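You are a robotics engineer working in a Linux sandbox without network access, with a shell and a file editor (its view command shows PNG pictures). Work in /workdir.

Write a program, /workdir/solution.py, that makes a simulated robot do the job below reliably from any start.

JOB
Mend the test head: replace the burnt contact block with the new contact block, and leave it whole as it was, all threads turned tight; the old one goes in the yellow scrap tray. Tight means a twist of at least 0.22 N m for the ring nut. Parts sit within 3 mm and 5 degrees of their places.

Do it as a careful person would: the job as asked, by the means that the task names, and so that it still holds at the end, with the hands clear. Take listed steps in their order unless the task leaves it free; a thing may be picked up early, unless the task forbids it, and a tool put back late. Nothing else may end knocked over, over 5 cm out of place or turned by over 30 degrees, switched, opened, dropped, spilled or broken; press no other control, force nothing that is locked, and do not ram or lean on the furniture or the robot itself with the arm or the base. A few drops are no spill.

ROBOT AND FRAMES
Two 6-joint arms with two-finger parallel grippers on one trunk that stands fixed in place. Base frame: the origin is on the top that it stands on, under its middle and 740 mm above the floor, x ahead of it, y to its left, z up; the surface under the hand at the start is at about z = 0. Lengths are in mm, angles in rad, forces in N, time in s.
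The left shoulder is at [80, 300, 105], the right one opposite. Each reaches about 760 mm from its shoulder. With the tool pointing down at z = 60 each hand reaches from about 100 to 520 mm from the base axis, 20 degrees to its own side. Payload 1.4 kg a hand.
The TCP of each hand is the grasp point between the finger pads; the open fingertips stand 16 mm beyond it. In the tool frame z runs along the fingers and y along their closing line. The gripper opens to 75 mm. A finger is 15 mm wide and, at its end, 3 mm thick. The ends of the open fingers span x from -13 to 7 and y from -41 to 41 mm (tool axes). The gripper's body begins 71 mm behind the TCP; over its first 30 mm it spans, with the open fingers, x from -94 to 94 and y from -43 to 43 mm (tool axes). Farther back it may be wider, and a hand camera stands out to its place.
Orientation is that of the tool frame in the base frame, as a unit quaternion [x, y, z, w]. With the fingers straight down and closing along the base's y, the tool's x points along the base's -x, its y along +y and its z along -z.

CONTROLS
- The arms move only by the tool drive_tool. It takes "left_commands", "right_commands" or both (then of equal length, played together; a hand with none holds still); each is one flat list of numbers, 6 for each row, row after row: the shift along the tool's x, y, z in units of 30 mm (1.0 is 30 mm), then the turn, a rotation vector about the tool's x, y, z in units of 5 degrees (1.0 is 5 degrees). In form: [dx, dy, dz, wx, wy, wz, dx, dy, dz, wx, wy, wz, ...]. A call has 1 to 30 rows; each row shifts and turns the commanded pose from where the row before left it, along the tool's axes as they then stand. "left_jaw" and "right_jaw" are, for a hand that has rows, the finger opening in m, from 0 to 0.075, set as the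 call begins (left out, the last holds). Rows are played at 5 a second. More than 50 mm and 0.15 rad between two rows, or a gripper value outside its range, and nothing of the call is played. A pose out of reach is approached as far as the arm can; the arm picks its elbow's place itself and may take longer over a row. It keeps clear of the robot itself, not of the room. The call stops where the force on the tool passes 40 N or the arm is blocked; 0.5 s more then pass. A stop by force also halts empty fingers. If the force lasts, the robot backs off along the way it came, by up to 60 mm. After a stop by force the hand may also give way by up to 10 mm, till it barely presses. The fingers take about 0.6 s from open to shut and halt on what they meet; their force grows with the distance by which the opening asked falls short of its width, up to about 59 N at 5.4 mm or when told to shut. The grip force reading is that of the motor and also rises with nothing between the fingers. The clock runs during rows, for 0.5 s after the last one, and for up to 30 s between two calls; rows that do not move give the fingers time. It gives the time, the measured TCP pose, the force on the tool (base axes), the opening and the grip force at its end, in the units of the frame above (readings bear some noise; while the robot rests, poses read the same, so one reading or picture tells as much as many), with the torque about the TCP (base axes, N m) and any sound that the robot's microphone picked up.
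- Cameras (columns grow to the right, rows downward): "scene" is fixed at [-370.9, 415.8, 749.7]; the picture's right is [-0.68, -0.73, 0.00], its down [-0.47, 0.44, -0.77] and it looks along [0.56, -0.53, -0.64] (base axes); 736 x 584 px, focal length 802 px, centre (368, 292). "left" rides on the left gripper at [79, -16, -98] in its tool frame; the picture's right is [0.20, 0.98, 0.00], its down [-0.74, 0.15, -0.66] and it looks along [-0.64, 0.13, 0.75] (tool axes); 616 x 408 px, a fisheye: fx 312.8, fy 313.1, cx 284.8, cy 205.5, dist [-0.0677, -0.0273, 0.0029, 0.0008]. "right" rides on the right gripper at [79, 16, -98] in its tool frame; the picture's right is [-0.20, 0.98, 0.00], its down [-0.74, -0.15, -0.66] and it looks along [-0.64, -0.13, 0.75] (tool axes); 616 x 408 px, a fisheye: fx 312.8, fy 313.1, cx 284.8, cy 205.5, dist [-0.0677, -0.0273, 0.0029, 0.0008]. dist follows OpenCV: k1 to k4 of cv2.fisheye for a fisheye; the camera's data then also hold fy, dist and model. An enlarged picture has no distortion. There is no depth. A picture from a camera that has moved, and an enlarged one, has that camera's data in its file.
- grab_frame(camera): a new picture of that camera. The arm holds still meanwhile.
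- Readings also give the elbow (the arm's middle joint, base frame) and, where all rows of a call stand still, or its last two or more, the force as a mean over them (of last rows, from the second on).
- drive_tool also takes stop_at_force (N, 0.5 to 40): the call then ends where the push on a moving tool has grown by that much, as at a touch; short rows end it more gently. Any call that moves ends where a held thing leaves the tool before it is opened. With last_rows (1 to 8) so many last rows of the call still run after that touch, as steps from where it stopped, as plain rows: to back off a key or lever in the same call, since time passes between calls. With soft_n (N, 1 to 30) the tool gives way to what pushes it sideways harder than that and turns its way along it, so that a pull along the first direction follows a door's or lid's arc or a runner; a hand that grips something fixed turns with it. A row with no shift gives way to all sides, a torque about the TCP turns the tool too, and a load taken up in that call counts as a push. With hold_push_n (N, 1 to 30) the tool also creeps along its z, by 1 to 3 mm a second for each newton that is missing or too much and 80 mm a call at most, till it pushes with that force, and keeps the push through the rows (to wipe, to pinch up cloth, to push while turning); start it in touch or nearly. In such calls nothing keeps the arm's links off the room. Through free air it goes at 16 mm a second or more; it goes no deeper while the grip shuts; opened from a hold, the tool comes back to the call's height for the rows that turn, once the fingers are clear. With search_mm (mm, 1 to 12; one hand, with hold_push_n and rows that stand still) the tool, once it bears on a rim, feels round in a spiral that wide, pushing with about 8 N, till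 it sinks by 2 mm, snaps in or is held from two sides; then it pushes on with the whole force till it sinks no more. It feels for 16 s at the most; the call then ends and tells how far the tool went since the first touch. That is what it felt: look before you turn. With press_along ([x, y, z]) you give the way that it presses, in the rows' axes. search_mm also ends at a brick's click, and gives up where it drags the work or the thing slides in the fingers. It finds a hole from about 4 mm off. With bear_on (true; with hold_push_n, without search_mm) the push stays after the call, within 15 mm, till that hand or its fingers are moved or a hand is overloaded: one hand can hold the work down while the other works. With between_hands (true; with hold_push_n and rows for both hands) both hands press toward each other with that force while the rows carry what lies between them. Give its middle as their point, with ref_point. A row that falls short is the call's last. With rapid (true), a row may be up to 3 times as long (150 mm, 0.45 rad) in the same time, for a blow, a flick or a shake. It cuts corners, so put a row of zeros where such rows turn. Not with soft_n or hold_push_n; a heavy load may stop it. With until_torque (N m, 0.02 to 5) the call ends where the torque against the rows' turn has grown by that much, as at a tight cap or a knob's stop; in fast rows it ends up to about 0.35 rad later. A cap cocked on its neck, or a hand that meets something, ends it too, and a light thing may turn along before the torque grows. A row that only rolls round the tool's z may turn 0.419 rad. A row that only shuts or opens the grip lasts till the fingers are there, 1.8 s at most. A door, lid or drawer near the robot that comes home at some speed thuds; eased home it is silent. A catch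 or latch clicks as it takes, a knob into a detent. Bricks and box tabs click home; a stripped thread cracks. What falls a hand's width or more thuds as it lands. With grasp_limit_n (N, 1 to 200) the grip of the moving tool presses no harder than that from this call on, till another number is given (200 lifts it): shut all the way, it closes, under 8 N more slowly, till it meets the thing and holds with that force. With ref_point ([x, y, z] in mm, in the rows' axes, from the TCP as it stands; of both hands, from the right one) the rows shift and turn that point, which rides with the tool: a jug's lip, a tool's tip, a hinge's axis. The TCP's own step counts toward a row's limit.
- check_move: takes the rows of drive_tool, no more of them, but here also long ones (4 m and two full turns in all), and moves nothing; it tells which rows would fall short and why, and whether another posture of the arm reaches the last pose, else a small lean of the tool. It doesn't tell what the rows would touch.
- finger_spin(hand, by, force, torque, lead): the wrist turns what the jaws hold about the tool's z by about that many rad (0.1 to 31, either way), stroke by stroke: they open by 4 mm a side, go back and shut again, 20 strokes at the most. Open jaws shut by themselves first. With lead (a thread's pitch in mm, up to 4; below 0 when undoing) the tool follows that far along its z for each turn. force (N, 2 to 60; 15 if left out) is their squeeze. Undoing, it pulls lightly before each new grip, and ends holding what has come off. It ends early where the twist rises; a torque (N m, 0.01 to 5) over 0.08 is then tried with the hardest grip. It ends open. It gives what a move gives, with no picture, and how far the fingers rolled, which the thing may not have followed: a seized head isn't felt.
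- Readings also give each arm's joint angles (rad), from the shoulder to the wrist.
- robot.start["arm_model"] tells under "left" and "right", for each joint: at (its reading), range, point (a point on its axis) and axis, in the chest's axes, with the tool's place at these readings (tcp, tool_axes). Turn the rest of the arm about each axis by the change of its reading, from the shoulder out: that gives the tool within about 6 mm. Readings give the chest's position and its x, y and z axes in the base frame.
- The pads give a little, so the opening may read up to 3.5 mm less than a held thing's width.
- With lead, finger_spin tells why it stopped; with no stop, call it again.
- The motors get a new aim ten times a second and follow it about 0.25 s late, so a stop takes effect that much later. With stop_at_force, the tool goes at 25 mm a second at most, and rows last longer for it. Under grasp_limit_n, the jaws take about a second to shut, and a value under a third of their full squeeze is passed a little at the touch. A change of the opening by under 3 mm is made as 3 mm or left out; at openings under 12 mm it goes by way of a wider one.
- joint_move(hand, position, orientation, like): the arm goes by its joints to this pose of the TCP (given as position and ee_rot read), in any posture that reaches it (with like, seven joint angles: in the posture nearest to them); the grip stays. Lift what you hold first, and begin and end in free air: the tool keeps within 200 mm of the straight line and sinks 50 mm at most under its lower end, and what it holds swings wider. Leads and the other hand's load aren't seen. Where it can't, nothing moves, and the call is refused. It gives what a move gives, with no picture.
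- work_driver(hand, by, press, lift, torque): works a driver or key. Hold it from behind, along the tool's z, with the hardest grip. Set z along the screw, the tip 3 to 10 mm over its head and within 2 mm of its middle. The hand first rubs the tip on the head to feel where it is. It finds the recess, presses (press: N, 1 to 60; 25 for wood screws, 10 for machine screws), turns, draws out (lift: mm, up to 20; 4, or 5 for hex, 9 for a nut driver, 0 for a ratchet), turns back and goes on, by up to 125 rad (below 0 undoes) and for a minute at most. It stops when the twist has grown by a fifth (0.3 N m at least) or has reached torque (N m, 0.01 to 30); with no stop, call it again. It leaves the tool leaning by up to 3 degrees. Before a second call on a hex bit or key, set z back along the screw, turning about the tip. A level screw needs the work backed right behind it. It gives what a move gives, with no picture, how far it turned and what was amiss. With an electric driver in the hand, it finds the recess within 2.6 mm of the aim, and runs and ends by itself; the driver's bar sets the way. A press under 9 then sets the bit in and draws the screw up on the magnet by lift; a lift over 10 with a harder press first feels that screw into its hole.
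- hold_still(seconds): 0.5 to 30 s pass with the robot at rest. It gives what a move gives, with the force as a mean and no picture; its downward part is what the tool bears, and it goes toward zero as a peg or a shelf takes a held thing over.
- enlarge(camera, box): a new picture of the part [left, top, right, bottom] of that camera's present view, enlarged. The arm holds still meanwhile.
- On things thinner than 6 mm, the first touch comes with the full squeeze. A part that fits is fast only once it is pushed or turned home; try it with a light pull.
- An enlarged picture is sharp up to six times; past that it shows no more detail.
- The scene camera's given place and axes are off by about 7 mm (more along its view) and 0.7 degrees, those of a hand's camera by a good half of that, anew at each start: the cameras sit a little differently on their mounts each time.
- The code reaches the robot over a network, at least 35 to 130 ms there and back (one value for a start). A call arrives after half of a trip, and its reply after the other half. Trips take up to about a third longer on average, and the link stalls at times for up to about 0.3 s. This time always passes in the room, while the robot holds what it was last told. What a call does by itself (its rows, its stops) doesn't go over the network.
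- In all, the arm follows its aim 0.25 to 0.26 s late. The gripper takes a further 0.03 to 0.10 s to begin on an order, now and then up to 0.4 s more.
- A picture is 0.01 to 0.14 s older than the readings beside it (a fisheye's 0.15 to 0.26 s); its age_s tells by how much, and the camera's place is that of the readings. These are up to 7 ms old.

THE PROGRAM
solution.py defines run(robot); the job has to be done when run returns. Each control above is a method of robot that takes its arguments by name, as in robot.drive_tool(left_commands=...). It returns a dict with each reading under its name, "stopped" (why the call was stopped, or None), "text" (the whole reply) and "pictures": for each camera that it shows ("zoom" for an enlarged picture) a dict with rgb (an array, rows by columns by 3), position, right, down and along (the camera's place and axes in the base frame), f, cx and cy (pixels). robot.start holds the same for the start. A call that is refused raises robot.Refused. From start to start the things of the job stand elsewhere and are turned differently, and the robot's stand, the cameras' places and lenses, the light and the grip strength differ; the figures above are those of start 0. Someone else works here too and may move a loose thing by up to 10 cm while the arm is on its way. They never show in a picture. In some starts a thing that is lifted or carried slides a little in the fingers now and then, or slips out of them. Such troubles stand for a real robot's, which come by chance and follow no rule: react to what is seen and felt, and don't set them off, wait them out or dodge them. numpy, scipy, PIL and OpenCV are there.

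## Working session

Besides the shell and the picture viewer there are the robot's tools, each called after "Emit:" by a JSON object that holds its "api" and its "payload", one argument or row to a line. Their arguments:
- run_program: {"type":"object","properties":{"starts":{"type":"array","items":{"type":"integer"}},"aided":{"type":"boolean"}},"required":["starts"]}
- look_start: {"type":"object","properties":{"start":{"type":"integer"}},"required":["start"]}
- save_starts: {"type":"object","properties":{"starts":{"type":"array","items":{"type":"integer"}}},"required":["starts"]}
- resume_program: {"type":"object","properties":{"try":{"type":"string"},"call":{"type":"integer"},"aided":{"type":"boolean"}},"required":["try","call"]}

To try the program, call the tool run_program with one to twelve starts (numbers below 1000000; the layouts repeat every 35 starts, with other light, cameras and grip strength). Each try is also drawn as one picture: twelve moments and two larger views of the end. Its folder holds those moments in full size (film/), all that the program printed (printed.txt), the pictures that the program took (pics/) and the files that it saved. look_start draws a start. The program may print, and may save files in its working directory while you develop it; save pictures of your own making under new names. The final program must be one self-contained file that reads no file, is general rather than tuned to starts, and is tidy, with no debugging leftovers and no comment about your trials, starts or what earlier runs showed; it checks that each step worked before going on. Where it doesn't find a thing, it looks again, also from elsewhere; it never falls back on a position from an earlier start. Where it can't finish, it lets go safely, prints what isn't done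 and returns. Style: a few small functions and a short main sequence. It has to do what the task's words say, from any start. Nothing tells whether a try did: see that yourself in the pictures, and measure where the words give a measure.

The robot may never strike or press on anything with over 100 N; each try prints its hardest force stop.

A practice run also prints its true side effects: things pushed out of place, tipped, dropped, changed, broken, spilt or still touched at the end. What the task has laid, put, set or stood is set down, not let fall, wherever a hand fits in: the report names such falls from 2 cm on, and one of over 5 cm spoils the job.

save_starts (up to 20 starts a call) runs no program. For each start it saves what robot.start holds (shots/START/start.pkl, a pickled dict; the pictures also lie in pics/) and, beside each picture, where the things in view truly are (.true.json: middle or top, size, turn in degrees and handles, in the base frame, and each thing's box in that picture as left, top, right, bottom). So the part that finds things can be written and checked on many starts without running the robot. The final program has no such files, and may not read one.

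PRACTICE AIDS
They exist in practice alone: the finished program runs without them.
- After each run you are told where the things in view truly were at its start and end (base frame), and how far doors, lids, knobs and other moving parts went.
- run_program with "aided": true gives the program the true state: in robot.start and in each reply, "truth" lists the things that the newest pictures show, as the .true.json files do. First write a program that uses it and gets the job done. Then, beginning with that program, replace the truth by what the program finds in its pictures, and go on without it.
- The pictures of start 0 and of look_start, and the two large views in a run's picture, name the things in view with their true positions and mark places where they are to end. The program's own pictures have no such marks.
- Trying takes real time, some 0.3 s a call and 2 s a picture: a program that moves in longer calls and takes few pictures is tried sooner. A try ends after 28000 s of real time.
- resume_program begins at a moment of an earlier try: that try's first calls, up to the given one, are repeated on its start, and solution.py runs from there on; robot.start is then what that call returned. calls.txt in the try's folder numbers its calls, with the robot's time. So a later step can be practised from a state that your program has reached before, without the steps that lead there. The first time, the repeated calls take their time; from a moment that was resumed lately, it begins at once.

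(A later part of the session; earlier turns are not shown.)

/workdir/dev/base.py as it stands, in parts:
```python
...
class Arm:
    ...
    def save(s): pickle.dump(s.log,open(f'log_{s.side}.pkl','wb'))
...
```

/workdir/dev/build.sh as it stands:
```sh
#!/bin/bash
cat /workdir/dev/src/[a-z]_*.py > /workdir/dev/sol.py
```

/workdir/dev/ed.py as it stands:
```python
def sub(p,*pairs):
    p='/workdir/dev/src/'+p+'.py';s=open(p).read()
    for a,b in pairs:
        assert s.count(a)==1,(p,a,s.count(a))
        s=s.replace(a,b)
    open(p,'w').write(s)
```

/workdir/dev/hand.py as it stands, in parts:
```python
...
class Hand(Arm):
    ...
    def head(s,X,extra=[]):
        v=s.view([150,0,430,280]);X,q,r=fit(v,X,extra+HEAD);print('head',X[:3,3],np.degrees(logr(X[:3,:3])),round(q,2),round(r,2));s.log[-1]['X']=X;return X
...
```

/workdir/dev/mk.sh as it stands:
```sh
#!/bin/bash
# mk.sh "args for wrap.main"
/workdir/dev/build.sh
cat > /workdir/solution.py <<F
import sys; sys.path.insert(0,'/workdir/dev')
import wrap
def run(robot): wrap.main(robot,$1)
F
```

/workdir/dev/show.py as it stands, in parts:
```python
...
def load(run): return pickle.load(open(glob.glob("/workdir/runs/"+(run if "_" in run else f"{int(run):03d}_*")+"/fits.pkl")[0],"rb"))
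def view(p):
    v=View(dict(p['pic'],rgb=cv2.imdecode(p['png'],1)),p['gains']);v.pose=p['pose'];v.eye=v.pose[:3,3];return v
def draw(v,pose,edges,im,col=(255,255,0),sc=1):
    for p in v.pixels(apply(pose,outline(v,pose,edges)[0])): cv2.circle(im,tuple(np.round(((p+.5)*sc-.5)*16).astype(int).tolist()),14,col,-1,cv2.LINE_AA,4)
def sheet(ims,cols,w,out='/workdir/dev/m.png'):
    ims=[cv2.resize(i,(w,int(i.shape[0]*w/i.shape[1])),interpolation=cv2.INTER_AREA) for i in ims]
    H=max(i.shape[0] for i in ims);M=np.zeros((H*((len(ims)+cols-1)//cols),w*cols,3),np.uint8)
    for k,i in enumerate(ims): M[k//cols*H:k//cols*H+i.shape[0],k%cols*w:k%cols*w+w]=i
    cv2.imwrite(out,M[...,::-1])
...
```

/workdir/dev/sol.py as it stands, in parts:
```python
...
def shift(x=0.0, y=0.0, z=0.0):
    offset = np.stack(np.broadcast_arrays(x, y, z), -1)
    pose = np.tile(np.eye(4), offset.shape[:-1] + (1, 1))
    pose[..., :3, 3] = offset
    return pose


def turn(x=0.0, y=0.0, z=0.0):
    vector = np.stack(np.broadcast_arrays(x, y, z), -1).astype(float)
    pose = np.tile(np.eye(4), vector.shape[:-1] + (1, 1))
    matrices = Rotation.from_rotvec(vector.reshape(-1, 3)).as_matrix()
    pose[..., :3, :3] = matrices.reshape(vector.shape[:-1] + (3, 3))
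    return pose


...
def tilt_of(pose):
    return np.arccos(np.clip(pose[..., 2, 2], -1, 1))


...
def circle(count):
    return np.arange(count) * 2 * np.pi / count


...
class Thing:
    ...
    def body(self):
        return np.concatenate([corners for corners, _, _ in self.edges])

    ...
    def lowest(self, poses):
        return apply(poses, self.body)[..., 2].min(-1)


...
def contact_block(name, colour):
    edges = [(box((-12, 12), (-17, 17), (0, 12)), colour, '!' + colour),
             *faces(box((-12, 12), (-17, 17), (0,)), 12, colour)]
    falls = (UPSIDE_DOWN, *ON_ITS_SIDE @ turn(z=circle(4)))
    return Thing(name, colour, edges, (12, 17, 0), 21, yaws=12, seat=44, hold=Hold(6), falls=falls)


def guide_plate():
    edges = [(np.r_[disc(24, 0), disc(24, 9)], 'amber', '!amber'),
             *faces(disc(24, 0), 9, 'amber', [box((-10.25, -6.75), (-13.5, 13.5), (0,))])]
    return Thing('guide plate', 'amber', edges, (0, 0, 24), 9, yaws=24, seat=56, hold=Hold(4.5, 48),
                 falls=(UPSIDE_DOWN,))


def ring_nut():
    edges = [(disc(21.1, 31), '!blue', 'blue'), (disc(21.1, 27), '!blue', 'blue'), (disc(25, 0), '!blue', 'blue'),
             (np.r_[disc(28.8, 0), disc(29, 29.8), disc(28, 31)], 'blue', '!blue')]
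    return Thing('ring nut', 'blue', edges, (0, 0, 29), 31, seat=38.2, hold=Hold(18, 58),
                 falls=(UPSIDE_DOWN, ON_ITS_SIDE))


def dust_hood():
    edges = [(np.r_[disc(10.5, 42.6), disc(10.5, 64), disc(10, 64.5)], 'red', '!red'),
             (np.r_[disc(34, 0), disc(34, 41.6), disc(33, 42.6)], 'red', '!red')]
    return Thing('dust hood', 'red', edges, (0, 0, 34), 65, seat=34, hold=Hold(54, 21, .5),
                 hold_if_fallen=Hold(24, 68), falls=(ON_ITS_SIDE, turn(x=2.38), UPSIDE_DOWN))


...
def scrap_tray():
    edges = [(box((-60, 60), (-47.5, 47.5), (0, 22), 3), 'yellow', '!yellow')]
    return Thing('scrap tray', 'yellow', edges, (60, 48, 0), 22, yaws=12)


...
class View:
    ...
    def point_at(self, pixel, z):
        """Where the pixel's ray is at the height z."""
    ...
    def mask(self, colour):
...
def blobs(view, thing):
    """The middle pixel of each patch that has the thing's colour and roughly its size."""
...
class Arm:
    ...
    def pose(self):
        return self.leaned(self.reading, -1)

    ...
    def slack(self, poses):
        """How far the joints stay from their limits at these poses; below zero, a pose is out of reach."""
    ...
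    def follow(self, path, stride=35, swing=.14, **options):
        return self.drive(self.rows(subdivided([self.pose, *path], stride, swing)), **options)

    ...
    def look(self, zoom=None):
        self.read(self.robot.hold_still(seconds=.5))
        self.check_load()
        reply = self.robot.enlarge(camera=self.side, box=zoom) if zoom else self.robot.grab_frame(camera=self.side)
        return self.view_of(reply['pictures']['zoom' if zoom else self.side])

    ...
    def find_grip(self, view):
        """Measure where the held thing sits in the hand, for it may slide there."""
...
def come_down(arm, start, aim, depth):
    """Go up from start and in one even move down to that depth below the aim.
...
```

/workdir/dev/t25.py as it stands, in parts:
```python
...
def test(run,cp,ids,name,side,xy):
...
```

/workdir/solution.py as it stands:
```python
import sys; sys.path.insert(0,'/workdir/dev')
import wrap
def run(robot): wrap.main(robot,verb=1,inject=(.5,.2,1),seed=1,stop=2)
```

```bash
cd /workdir/runs; for d in 037_start*; do echo "--- $d"; sed -n '/INJECT/,$p' $d/log.txt | grep -E "INJECT|TROUBLE|spot|grasp|lower|closed|odd" | grep -v "has left" | cut -c1-120 | head -${N:-3}; done; for s in 28 3; do echo "=== $s";  sed -n '/INJECT/,$p' 037_start$s/log.txt | grep -E "TROUBLE|spot|grasp|lower|closed|odd" | cut -c1-130; done
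```

```text
--- 037_start0
[36 37] INJECT dust hood [ 130.9 -145.9   38.9] y0.2 t0.3
[41 47]   spot dust hood True [ 235.1 -163.7    0.5] y-0.3 t0.9 m0.94 #10
[42 47]  grasp dust hood right [ 0. -0. 63.] y30.0 t0.0 clear 75
--- 037_start14
[37 38] INJECT dust hood [ 93.5 109.3  20.3] y-1.3 t0.5
[42 45]   spot dust hood True [259.  199.4  -0.5] y-0.0 t0.9 m0.79 #11
[43 45]  grasp dust hood left [ 0.  0. 63.] y-30.0 t0.0 clear 68
--- 037_start19
--- 037_start20
[35 34] INJECT dust hood [ 95.4 134.   50. ] y45.7 t0.6
[40 42]   spot dust hood True [254.7 214.9  -1.9] y48.8 t0.2 m0.95 #10
[41 42]  grasp dust hood left [ 0. -0. 63.] y-75.0 t0.0 clear 56
--- 037_start21
[32 31] INJECT dust hood [-0.8 -2.7 44.5] y0.0 t0.5
[38 40]   lower True [ 259.2 -360.    -0.4] y-30.0 t0.4 [-1.1, 0.2, -0.8]
--- 037_start23
[33 35] INJECT dust hood [-3.3  0.9 51.5] y-0.0 t0.6
[41 51]   lower True [139.8 538.2  -0.7] y150.1 t0.8 [-0.2, -1.6, 0.6]
--- 037_start26
[34 36] INJECT dust hood [-0.3  2.1 70.9] y-0.1 t0.6
[39 45]   spot dust hood True [179.9  47.7  36.8] y-4.0 t0.1 m0.94 #10
[40 45]  grasp dust hood left [ 0.  0. 63.] y-165.0 t0.0 clear 89
--- 037_start28
[36 42] INJECT dust hood [  91.7 -105.7   60.7] y-11.8 t0.8
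[41 50]   spot dust hood False [ 264.9 -109.     0.6] y-13.6 t0.7 m0.00 #10
[45 56]   spot dust hood False [ 264.9 -109.     0.6] y-13.6 t0.7 m0.00 #11
--- 037_start3
[36 34] INJECT dust hood [ 88.5 183.7  47.9] y82.4 t0.4
[41 43]   spot dust hood True [276.6  76.8  48.2] y175.5 t136.2 m0.76 #10
[43 47]  grasp dust hood left [ 6.8  3.9 19.5] y30.0 t120.0 clear 145
--- 037_start31
[35 35] INJECT dust hood [-0.8  2.3 72.1] y-0.0 t0.7
[40 43]   spot dust hood True [171.7 105.2  35.5] y2.0 t0.6 m0.91 #10
[41 43]  grasp dust hood left [ 0. -0. 63.] y-45.0 t0.0 clear 84
--- 037_start33
[35 39] INJECT dust hood [ 0.1  0.2 74.7] y-0.0 t0.3
[40 47]   spot dust hood True [136.   57.8  36.1] y-2.8 t0.4 m0.88 #10
[41 47]  grasp dust hood left [ 0.  0. 63.] y-135.0 t0.0 clear 42
--- 037_start8
[34 34] INJECT dust hood [-1.1 -0.4 52.3] y-0.0 t0.3
[41 45]   lower True [ 261.  -361.     0.8] y-30.1 t0.5 [0.0, 0.4, 0.5]
=== 28
[37 46] TROUBLE the dust hood has left the fingers [75.0, 0.0]
[41 50]   spot dust hood False [ 264.9 -109.     0.6] y-13.6 t0.7 m0.00 #10
[45 56]   spot dust hood False [ 264.9 -109.     0.6] y-13.6 t0.7 m0.00 #11
[52 67]   spot dust hood True [290.9 199.5  31.5] y95.2 t88.8 m0.55 #13
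[53 67]  grasp dust hood left [ 2.3  8.7 24. ] y-105.0 t90.0 clear 112
[57 76]   spot dust hood True [292.9 203.   34.6] y95.3 t89.1 m0.76 #14
[63 83]   closed 68.2 [ 1.9  8.2 24.5] y-105.1 t89.6
[70 93]   lower True [322.1 339.2  34.8] y60.2 t29.2 [-0.7, -0.4, 1.1]
[70 93] TROUBLE something is in the way of the dust hood [68.2, 53.9]
[76 100]   lower True [283.8 441.9  36.8] y89.8 t29.1 [0.6, 0.1, 0.3]
[76 100] TROUBLE something is in the way of the dust hood [68.2, 53.9]
[82 107]   lower True [421.9 281.8  36.7] y60.3 t29.9 [-0.6, 0.7, 0.4]
[82 107] TROUBLE something is in the way of the dust hood [68.2, 53.9]
[88 116]   lower True [218.8 523.5  29.2] y-149.7 t28.6 [-0.5, 0.0, 0.3]
[92 120]   spot dust hood False [218.8 523.5  29.2] y-149.7 t28.6 m0.00 #19
[96 126]   spot dust hood True [218.4 562.5  53.3] y13.2 t137.2 m1.00 #20
[97 126]  grasp dust hood left [ 2.3  8.7 24. ] y-105.0 t90.0 clear 89
[101 136]   spot dust hood True [212.6 555.5  50.8] y11.6 t135.0 m0.78 #21
[107 142]   closed 67.1 [ 2.5  8.4 25.4] y-105.2 t90.5
[115 155]   lower True [328.4 444.6  26.1] y89.6 t27.9 [-0.3, -0.9, -0.8]
=== 3
[37 40] TROUBLE the dust hood has left the fingers [0.0, 75.0]
[41 43]   spot dust hood True [276.6  76.8  48.2] y175.5 t136.2 m0.76 #10
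[43 47]  grasp dust hood left [ 6.8  3.9 19.5] y30.0 t120.0 clear 145
[48 57]   spot dust hood True [286.8  80.4  51.5] y145.3 t139.8 m0.73 #11
[49 57]  grasp dust hood left [ 3.6  6.2 18.5] y60.0 t127.5 clear 158
[53 62]   spot dust hood True [288.2  82.1  51.1] y150.0 t137.5 m0.86 #12
[59 67]   closed 67.2 [ 3.5  6.1 19.2] y60.1 t127.6
[66 80]   lower True [259.4 481.3  34.3] y-120.2 t73.2 [-0.2, 0.3, 0.4]
[71 85]   spot dust hood True [237.5 514.7  56.8] y-141.9 t133.9 m0.99 #14
[72 85]  grasp dust hood left [ 2.3  8.6 22.8] y-105.0 t97.5 clear 127
[77 98]   spot dust hood True [241.4 504.7  58.1] y-149.6 t135.6 m0.99 #15
[83 103]   closed 67.3 [ 2.1  8.3 22.9] y-105.3 t97.4
[90 114]   lower True [287.4 445.6  15.4] y-179.8 t37.7 [0.2, -0.3, -0.4]
[95 118]   spot dust hood True [276.6 432.1  -5.7] y-179.8 t4.3 m0.84 #17
[97 121]  grasp dust hood left [ 1.  -0.6 62.9] y150.0 t7.5 clear 126
[101 128]   spot dust hood True [279.5 426.2  -2.1] y-179.8 t0.8 m0.94 #18
[107 134]   closed 20.6 [ 1.1 -0.1 62.6] y149.9 t7.7
[114 144]   lower True [300.3 421.3  -1.8] y-90.0 t0.5 [0.1, 0.6, 0.1]
```

```bash
cd /workdir/dev; ls ../runs/037_start28/film; sed -n '/closed 68.2/,$p' ../runs/037_start28/log.txt | grep -E "travel|grip|lower" | head -12 | cut -c1-130;  sed -n '/closed 67.3/,$p' ../runs/037_start3/log.txt | grep -E "travel|grip|lower" | head -3 | cut -c1-130; python3 -c "
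from PIL import Image
import glob
fs=sorted(glob.glob('../runs/037_start28/film/*'))[5:11]
o=Image.new('RGB',(1280,1200//2*2))
o=Image.new('RGB',(1440,600))
for i,f in enumerate(fs): o.paste(Image.open(f).convert('RGB').resize((480,300)),((i%3)*480,(i//3)*300))
o.save('m.png')"
```

```text
00_0s.png
01_13s.png
02_31s.png
03_41s.png
04_55s.png
05_62s.png
06_80s.png
07_96s.png
08_113s.png
09_126s.png
10_151s.png
11_163s.png
[66 90]   travel left [324.5 337.6  78.4] y-45.5 t59.4 miss [ 5.1 -1.6  3.1] cost 4.6 rank 0
[68 91]   grip [ 2.2  8.1 24.5] y-105.1 t89.6 m0.21 #15
[70 93]   lower True [322.1 339.2  34.8] y60.2 t29.2 [-0.7, -0.4, 1.1]
[72 96]   travel left [284.7 436.2  74.5] y-15.1 t59.7 miss [2.  2.5 0.5] cost 5.4 rank 0
[74 97]   grip [ 2.2  8.1 24.5] y-105.1 t89.6 m0.17 #16
[76 100]   lower True [283.8 441.9  36.8] y89.8 t29.1 [0.6, 0.1, 0.3]
[78 104]   travel left [421.4 278.   72.3] y-43.7 t59.1 miss [-1.5  0.4  2.1] cost 5.5 rank 0
[80 105]   grip [ 2.2  8.1 24.5] y-105.1 t89.6 m0.09 #17
[82 107]   lower True [421.9 281.8  36.7] y60.3 t29.9 [-0.6, 0.7, 0.4]
[84 113]   travel left [220.9 522.3  72.8] y104.1 t59.1 miss [-1.2  1.5  2.7] cost 6.2 rank 0
[86 114]   grip [ 2.2  8.1 24.5] y-105.1 t89.6 m0.18 #18
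[88 116]   lower True [218.8 523.5  29.2] y-149.7 t28.6 [-0.5, 0.0, 0.3]
[86 110]   travel left [282.1 448.1  80.4] y74.6 t57.4 miss [ 4.  -0.1  2.3] cost 4.3 rank 0
[88 110]   grip [ 2.4  7.9 23. ] y-105.9 t95.9 m0.75 #16
[90 114]   lower True [287.4 445.6  15.4] y-179.8 t37.7 [0.2, -0.3, -0.4]
```

View /workdir/dev/m.png

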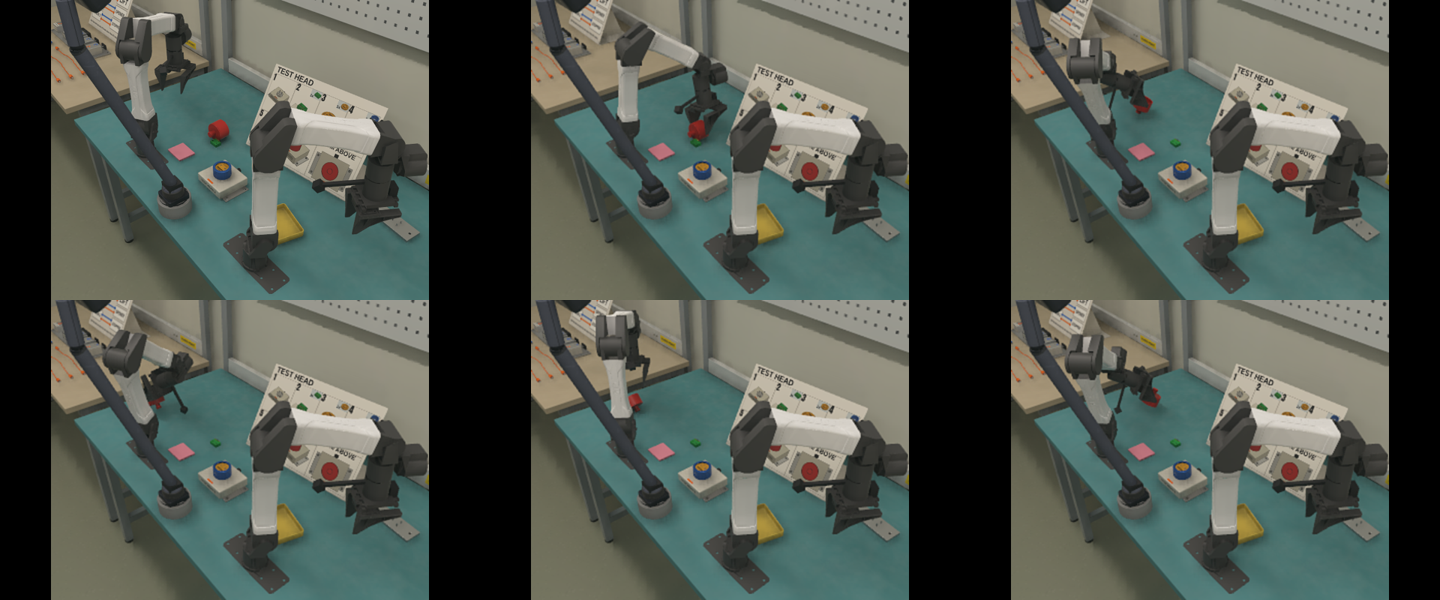

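```bash
cd /workdir/dev; python3 show.py 037_start28 3 420 10 13 14 15 19 21
```

```text
(no output)
```

View /workdir/dev/m.png

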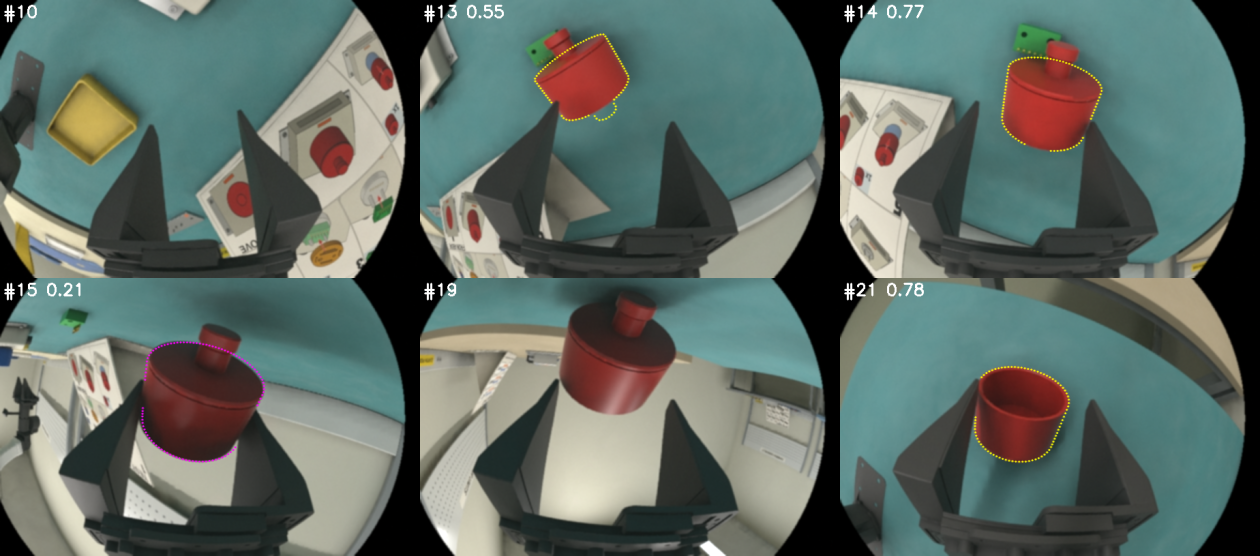

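```bash
cd /workdir/dev; cat > t26.py <<'E'
from t25 import *
PICS,FITS=load('037_start28');h=dust_hood();ims=[]
for i in (13,14):
    v=view(PICS[i]);v.screens=[f for f in FITS if f['id']==i][0]['screens'][:4]
    p=v.point_at(blobs(v,h)[0] if i==13 else blobs(v,h)[0],30);print([v.point_at(b,30) for b in blobs(v,h)])
    res=[]
    for y in circle(12):
        s=shift(292,203,34)@turn(z=y)@ON_ITS_SIDE@shift(z=-24)
        s[:2,3]+=min([v.point_at(b,34) for b in blobs(v,h)],key=lambda q:norm(q[:2]-(292,203)))[:2]-(292,203)
        a,m=fit(v,s,h.edges,(15,15,10,.06,.06,1e-4),(20,10,6,4));b,m2=fit(v,a,h.edges,(15,15,10,.15,.15,1e-4),(12,8,6,4,3,3))
        print(i,round(np.degrees(y)),f'{m:.2f} {m2:.2f}',b[:3,3],f'{np.degrees(tilt_of(b)):.0f} low {h.lowest(b):.0f}');res.append((m2,b))
    im=np.clip(v.image*1.15,0,255).astype(np.uint8);draw(v,max(res,key=lambda r:r[0])[1],h.edges,im);ims+=[im,np.repeat((v.mask('red')*255).astype(np.uint8)[...,None],3,2)]
sheet(ims,2,560)
E
python3 t26.py
```

```text
[array([314.1, 201.3,  30. ]), array([ 502.8, -442.1,   30. ]), array([ 543.7, -304.3,   30. ])]
13 0 0.34 0.35 [307.  233.2  31. ] 85 low -3
13 30 0.28 0.28 [302.9 224.5  35.5] 96 low -3
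13 60 0.23 0.22 [292.8 211.8  20.3] 85 low -14
13 90 0.57 0.55 [290.9 199.5  31.5] 89 low -2
13 120 0.10 0.25 [293.9 196.7  27.7] 84 low -6
13 150 0.17 0.19 [308.6 174.9  27.3] 95 low -10
13 180 0.31 0.37 [326.5 167.9  10.1] 92 low -25
13 210 0.28 0.25 [333.1 181.2  15.7] 84 low -18
13 240 0.06 0.07 [337.7 188.3  24.4] 91 low -10
13 270 0.83 0.78 [332.8 203.3  32.3] 91 low -3
13 300 0.08 0.63 [333.5 204.1  33.6] 94 low -3
13 330 0.10 0.21 [327.3 222.5  26.1] 85 low -8
[array([318.1, 205.8,  30. ]), array([ 578.4, -283.2,   30. ]), array([512.1, -34. ,  30. ]), array([ 861.7, -364.4,   30. ])]
14 0 0.25 0.30 [315.6 236.1  41.3] 97 low 2
14 30 0.25 0.29 [307.1 225.5  37. ] 101 low -4
14 60 0.13 0.15 [287.5 225.   44.5] 89 low 11
14 90 0.76 0.77 [292.9 203.   34.6] 89 low 1
14 120 0.40 0.32 [298.7 200.5  28.8] 88 low -5
14 150 0.19 0.30 [296.3 180.9  49.3] 93 low 13
14 180 0.14 0.19 [323.  183.3  33.3] 86 low -1
14 210 0.23 0.29 [335.9 190.   22.3] 76 low -11
14 240 0.25 0.36 [344.  198.5  20.8] 78 low -12
14 270 0.88 0.88 [334.4 206.8  35.7] 92 low 0
14 300 0.26 0.31 [338.6 212.5  30.5] 92 low -5
14 330 0.15 0.13 [322.3 226.5  35.1] 85 low 1
```

View /workdir/dev/m.png

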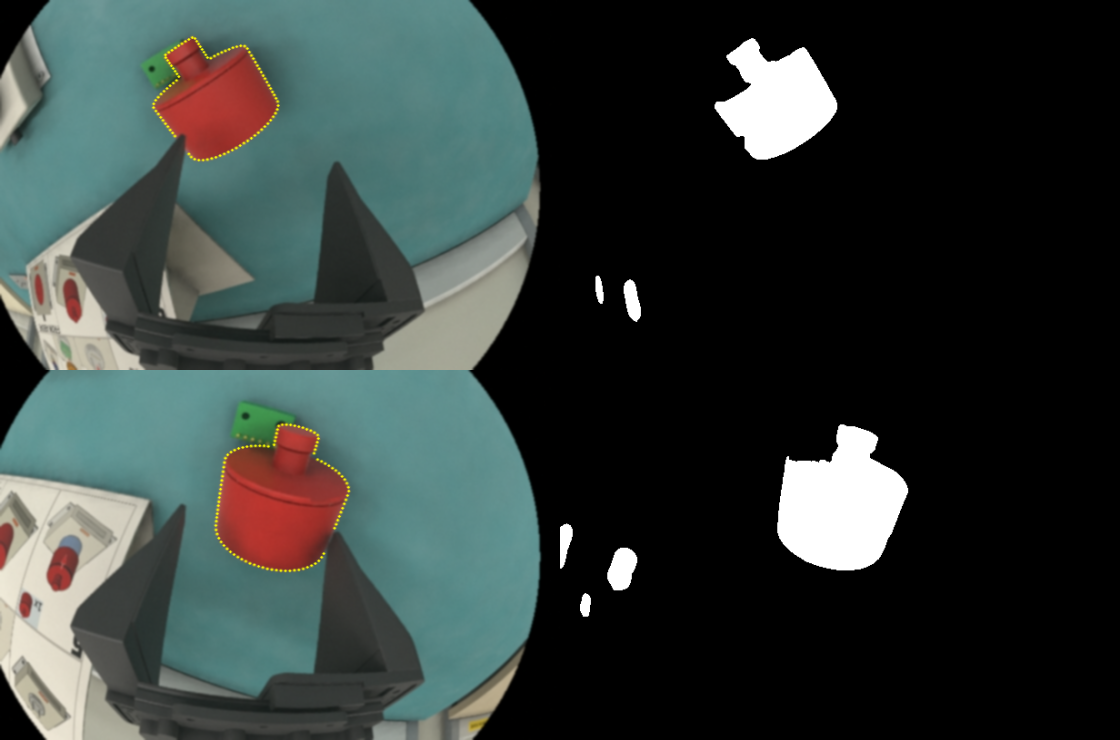

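```bash
cd /workdir/dev; python3 - <<'E'
from ed import sub
sub('e_find',
("""    attitudes = attitudes.reshape(-1, 4, 4) @ shift(z=-thing.height / 2)
    middles = np.add(places, (0, 0, thing.height / 2))[:, None]
    rise = np.maximum(-thing.lowest(attitudes) - thing.height / 2, 0)[:, None]
    middles = middles + (view.eye - middles) * rise / (view.eye - middles)[..., 2:]
    starts = (shift(*np.moveaxis(middles, -1, 0)) @ attitudes).reshape(-1, 4, 4)
""","""    attitudes = attitudes.reshape(-1, 4, 4) @ shift(z=-thing.bulk)
    centres = np.add(places, (0, 0, thing.bulk))[:, None]
    rise = np.maximum(-thing.lowest(attitudes) - thing.bulk, 0)[:, None]
    centres = centres + (view.eye - centres) * rise / (view.eye - centres)[..., 2:]
    starts = (shift(*np.moveaxis(centres, -1, 0)) @ attitudes).reshape(-1, 4, 4)
"""),
("view.point_at(pixel, table + foot + .35 * thing.height) - (0, 0, .35 * thing.height)","view.point_at(pixel, table + foot + thing.bulk) - (0, 0, thing.bulk)"),
("circle(max(thing.yaws, 12))","circle(max(thing.yaws, 18))"))
sub('a_head',("""    @property
    def middle(self):""","""    @property
    def bulk(self):
        \"\"\"The height of the middle of its widest body.\"\"\"
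        widest = max((corners for corners, _, _ in self.edges), key=lambda corners: np.ptp(corners, axis=0).sum())
        return (widest[:, 2].min() + widest[:, 2].max()) / 2

    @property
    def middle(self):"""))
E
./build.sh; cat > t27.py <<'E'
from t25 import *
print([t.bulk for t in (dust_hood(),ring_nut(),guide_plate(),contact_block('a','green'),scrap_tray())])
ims=test('034_start14',1,[10,14],'hood',0,(265,183))+test('037_start28',1,[13,14,20,21],'hood',0,(260,300))+test('037_start3',1,[10,11,12],'hood',0,(263,283))+test('034_start26',3,[14,16],'plate',0,(265,366))
sheet(ims,4,350)
E
python3 t27.py
```

```text
[np.float64(21.3), np.float64(15.5), np.float64(4.5), np.float64(6.0), np.float64(11.0)]
034_start14 10 True [268.9 164.5  53.5] tilt 137 low -1 m0.97 2.2s
034_start14 14 True [283.3 149.3  57.6] tilt 137 low 4 m0.85 2.5s
037_start28 13 True [332.8 203.3  32.3] tilt 91 low -3 m0.78 7.4s
037_start28 14 True [334.4 206.8  35.7] tilt 92 low 0 m0.88 2.7s
037_start28 20 True [218.4 562.5  53.3] tilt 137 low -1 m1.00 2.3s
037_start28 21 True [212.6 555.5  50.8] tilt 135 low -3 m0.78 4.0s
037_start3 10 True [276.5  76.9  48.3] tilt 136 low -5 m0.76 5.7s
037_start3 11 True [287.3  79.8  49.5] tilt 136 low -4 m0.94 2.6s
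037_start3 12 True [288.3  81.8  50.4] tilt 136 low -3 m0.97 2.8s
034_start26 14 True [276.3 328.2  21.2] tilt 62 low 0 m1.00 13.4s
034_start26 16 True [279.8 329.8  21.1] tilt 62 low -0 m0.99 21.8s
```

View /workdir/dev/m.png

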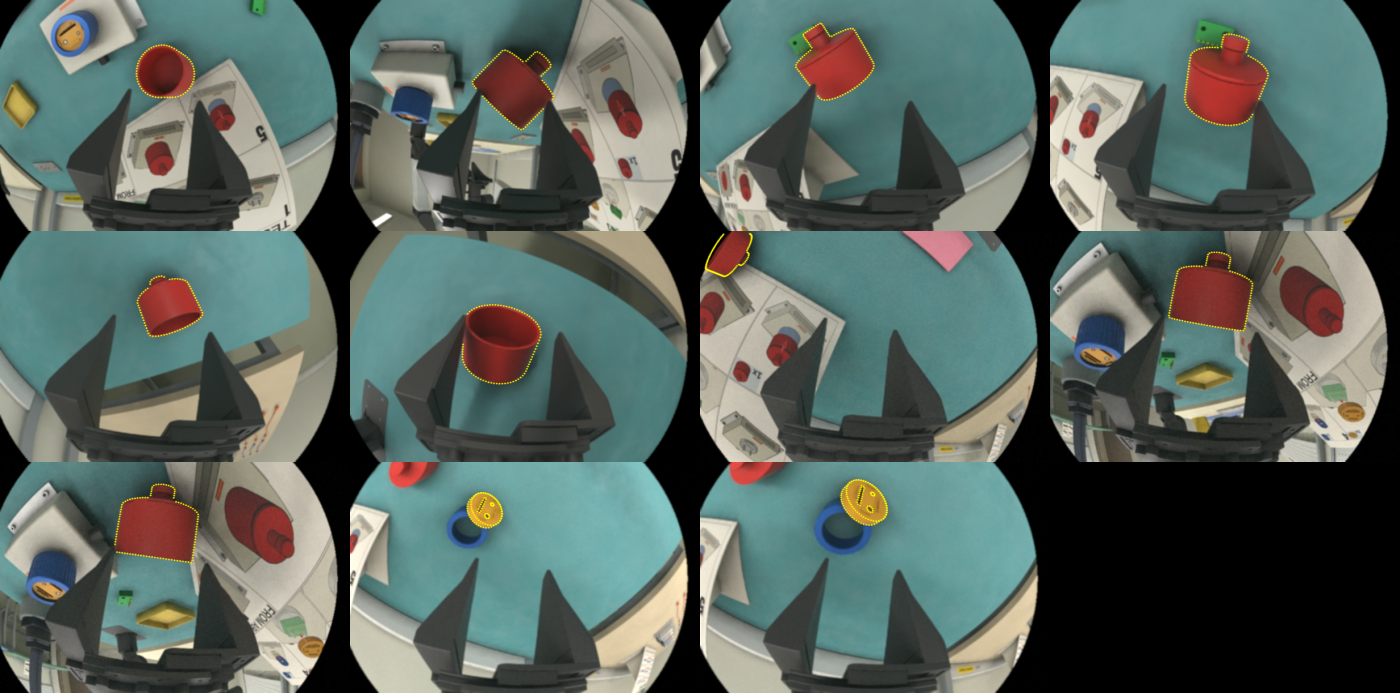

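```bash
cd /workdir/runs; sed -n '/== 8/,$p' 034_start15/log.txt | head -24 | cut -c1-170; echo; grep -A16 "INJECT new" 034_start18/log.txt | cut -c1-150; echo;  grep -B4 -A6 -m1 "no hand can take" 034_start22/log.txt | cut -c1-150
```

```text
[366 500] == 8 put on the dust hood (real 668s, checks 57)
[368 503]   travel left [299.9 258.1 101. ] y-9.8 t0.9 miss [1.3 1.7 7.1] cost 0.3 rank 0
[370 505]   spot dust hood True [299.4 261.1  -1.8] y-60.1 t0.8 m0.96 #41
[373 507]  grasp dust hood left [ 0.  0. 63.] y-30.0 t0.0 clear 122
[375 512]   travel left [301.1 261.1  94.7] y-89.8 t0.9 miss [-0.8 -1.4 -1.5] cost 0.0 rank 0
[377 513]   spot dust hood True [298.6 259.8  -1.4] y-60.1 t0.5 m0.86 #42
[383 520]   shut 20.9
[383 520]   closed 20.9 [-0.3 -0.3 61.8] y-30.0 t0.1
[385 520] INJECT dust hood [120.5 158.3  10.7] y-60.7 t1.6
[388 530]   travel left [205.9 126.2 148.6] y-30.5 t10.7 miss [ 12.9 -36.5  -6. ] cost 0.7 rank 0
[390 531]   grip [ 2.  -1.3 75.3] y-30.0 t6.7 m0.82 #43
[390 531]   head [174.3  99.1   0.1] y0.6 t0.0 m0.96 #43 lean [-0.5 -0.1] held [49.5 35.1 75.8] y-1.7 t16.3 F1.6
[393 534]   grip [ 3.5 -0.7 75.8] y-29.9 t11.3 m0.81 #44
[393 534]   head [175.3 102.    1.4] y0.7 t0.0 m0.93 #44 lean [-0.2  0.2] held [-34.2 -37.5  82.9] y0.7 t7.5 F-0.5
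[394 536]    odd drive_tool {'left hand out of reach, approached as far as the arm can': 'row 3 (row 3: joint 4 at its end (1 is at the shoulder); short by 6.0 mm and 0.0
[396 537]   grip [ 4.1 -1.  75.8] y-29.9 t12.4 m0.70 #45
[396 537]   head [175.4 102.7   1.1] y0.7 t0.0 m0.95 #45 lean [0.2 0.4] held [-12.9  -4.8  78.3] y0.9 t1.3 F-1.1
[397 538]    odd drive_tool {'left hand out of reach, approached as far as the arm can': 'row 1 (row 1: joint 4 at its end (1 is at the shoulder); short by 13.0 mm and 0.
[399 539]   grip [ 3.3 -0.7 75.8] y-29.9 t11.2 m0.76 #46
[399 539]   head [175.4 102.6   1.1] y0.7 t0.0 m0.98 #46 lean [0.2 0.4] held [-13.5  -4.7  78.6] y0.8 t0.4 F-0.9
[400 540]    odd drive_tool {'left hand out of reach, approached as far as the arm can': 'row 1 (row 1: joint 4 at its end (1 is at the shoulder); short by 13.0 mm and 0.
[402 541]   grip [ 3.2 -0.6 75.8] y-29.9 t11.2 m0.76 #47
[402 541]   head [175.5 102.7   1. ] y0.7 t0.0 m0.98 #47 lean [0.2 0.4] held [-13.2  -5.1  79.8] y0.7 t0.6 F-0.6
[403 542]    odd drive_tool {'left hand out of reach, approached as far as the arm can': 'row 1 (row 1: joint 4 at its end (1 is at the shoulder); short by 13.0 mm and 0.

[210 273] INJECT new contact block [ 0.1 -2.1 77.3] y-0.3 t0.6
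[211 278] TROUBLE the new contact block has left the fingers [0.0, 39.6]
[211 278] Trying again: the new contact block has left the fingers.
[215 284]   travel left [172.3  91.8 146.2] y-62.1 t0.3 miss [ 2.8  0.2 -2.5] cost 2.5 rank 0
[217 285]   spot new contact block True [163.1  91.6  56.9] y93.3 t100.5 m0.90 #25
[219 295]   travel left [250.3 434.5 135.4] y34.7 t0.1 miss [-2.  -3.6  0.4] cost 0.6 rank 0
[221 297]  grasp new contact block right [-0.  -7.1 11.5] y-90.0 t52.5 clear 34
[223 304]   travel right [150.9  90.9 105.5] y3.9 t47.4 miss [ 6.6 -0.8  5.6] cost 0.0 rank 0
[225 305]   spot new contact block False [163.1  91.6  56.9] y93.3 t100.5 m0.90 #26
[225 305] TROUBLE the new contact block is no longer there [54.0, 54.4]
[225 305] Trying again: the new contact block is no longer there.
[228 313]   travel right [ 252.4 -432.4  136. ] y-34.6 t0.9 miss [-1.4  0.7  1. ] cost 0.7 rank 0
[230 318]   travel left [163.9  92.8 151.1] y-63.6 t0.2 miss [-0.7 -1.2 -0.8] cost 0.9 rank 0
[232 319]   spot new contact block True [161.9  93.   60.7] y95.0 t102.6 m0.86 #27
[234 325]   travel left [251.8 430.6 136.7] y34.2 t0.5 miss [-3.   0.5  1.7] cost 0.6 rank 0
[236 326]  grasp new contact block right [ 0.  -8.3  9.4] y90.0 t67.5 clear 13
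[239 338]   travel right [148.6  92.3 105.1] y-175.9 t34.6 miss [0.  0.1 4.1] cost 0.0 rank 0

[95 122]   spot ring nut True [ 305.2 -163.1   29.2] y-127.7 t179.8 m0.92 #12
[97 123]  grasp ring nut right [-1.2  4.3 10.2] y105.0 t150.0 clear 68
[99 126]   travel right [ 299.2 -167.1   56.3] y14.9 t29.8 miss [-0.8  2.4  3.1] cost 0.0 rank 0
[101 127]   spot ring nut True [ 306.1 -161.3   -4.7] y-127.7 t1.9 m1.00 #13
[101 127] TROUBLE no hand can take the ring nut [75.0, 75.0]
[101 127] Trying again: no hand can take the ring nut.
[104 133]   travel right [ 306.1 -162.9   87.8] y88.5 t0.4 miss [-1.5  0.  -2.5] cost 1.4 rank 0
[106 134]   spot ring nut True [ 304.5 -161.8   28.8] y-120.9 t179.3 m0.94 #14
[107 134]  grasp ring nut right [2.4 2.4 9.7] y45.0 t157.5 clear 81
[109 140]   travel right [ 301.3 -159.3   59.2] y15.2 t22.3 miss [ 2.9 -3.2  4.3] cost 0.0 rank 0
[111 141]   spot ring nut True [ 305.5 -161.    26.2] y159.1 t178.9 m0.94 #15
```

```bash
cd /workdir/dev; python3 - <<'E'
from ed import sub
sub('d_cell',("""                    if arm.follow(path):
""","""                    if arm.follow(path, stride=20 if arm.held else 35):
"""),
("LOWEST_TRAVEL = 45 ","LOWEST_TRAVEL = 38 "))
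sub('f_steps',
("""    radius = max(part.footprint) + 22
    kernel = cv2.getStructuringElement(cv2.MORPH_ELLIPSE, (int(radius / 5) | 1,) * 2).astype(np.float32)
    doubt = 1 - cv2.filter2D(cell.bare, -1, kernel / kernel.sum(), borderType=cv2.BORDER_CONSTANT)
    places, doubt = cell.cells[::2, ::2].reshape(-1, 3), doubt[::2, ::2].ravel()
    to_base = norm(places - arm.base, axis=1)
    costs = 60 * doubt + norm(places - cell.head.pose[:3, 3], axis=1) / 90 + abs(to_base - 270) / 80
""","""    def doubt(reach):
        kernel = cv2.getStructuringElement(cv2.MORPH_ELLIPSE, (int(reach / 5) | 1,) * 2).astype(np.float32)
        return 1 - cv2.filter2D(cell.bare, -1, kernel / kernel.sum(), borderType=cv2.BORDER_CONSTANT)[::2, ::2].ravel()

    radius, places = max(part.footprint) + 22, cell.cells[::2, ::2].reshape(-1, 3)
    to_base = norm(places - arm.base, axis=1)
    costs = 60 * doubt(radius) + (5 if part.upright else 30) * doubt(130)
    costs += norm(places - cell.head.pose[:3, 3], axis=1) / 90 + abs(to_base - 270) / 80
"""),
("""    arm.find_grip(arm.look())
    goal =""","""    grip_is_known = arm.find_grip(arm.look())
    goal ="""),
("    if arm.pose[2, 3] - goal[2, 3] > 14:","    if grip_is_known and arm.pose[2, 3] - goal[2, 3] > 14:"),
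("""        come_down(arm, shift""","""        if arm.slack(shift(z=5) @ aim) < 0:
            break
        come_down(arm, shift"""))
E
./mk.sh "verb=1,inject=(.05,.05,1),seed=2"; timeout 500 python3 t20.py 2>&1 | tail -3; cat t20.py | head -30
```

```text
    cv2.imwrite('m.png',np.concatenate(ims,1)[...,::-1])
                        ~~~~~~~~~~~~~~^^^^^^^
ValueError: need at least one array to concatenate
from t7 import *
ims=[]
for run in sys.argv[1:]:
    cell,_=pickle.load(open(f'../runs/{run}/cp5.pkl','rb'))
    im=np.zeros((*cell.bare.shape,3),np.uint8);im[...,1]=cell.bare*110
    g=cell.ground(cell.cells,0);im[np.isfinite(g),0]=200
    arm=cell.nearest_arm(cell.head);P,c=parking_places(cell,arm,cell.new_block,250)
    im=cv2.resize(im,None,fx=5,fy=5,interpolation=0)
    for p,k in zip(P,c): cv2.circle(im,(int((p[0,3]+65)/2),int((p[1,3]+665)/2)),3,(255,255,255) if k<c[0]+1.5 else (255,255,0) if k<c[0]+4 else (0,0,255),-1)
    ims.append(im[::-1])
cv2.imwrite('m.png',np.concatenate(ims,1)[...,::-1])
```

```bash
cd /workdir/dev; sed -i 's/^LOWEST_TRAVEL = 38 /LOWEST_TRAVEL = 40 /' src/d_cell.py; ./mk.sh "verb=1,inject=(.04,.04,1),seed=2"
```

```text
(no output)
```

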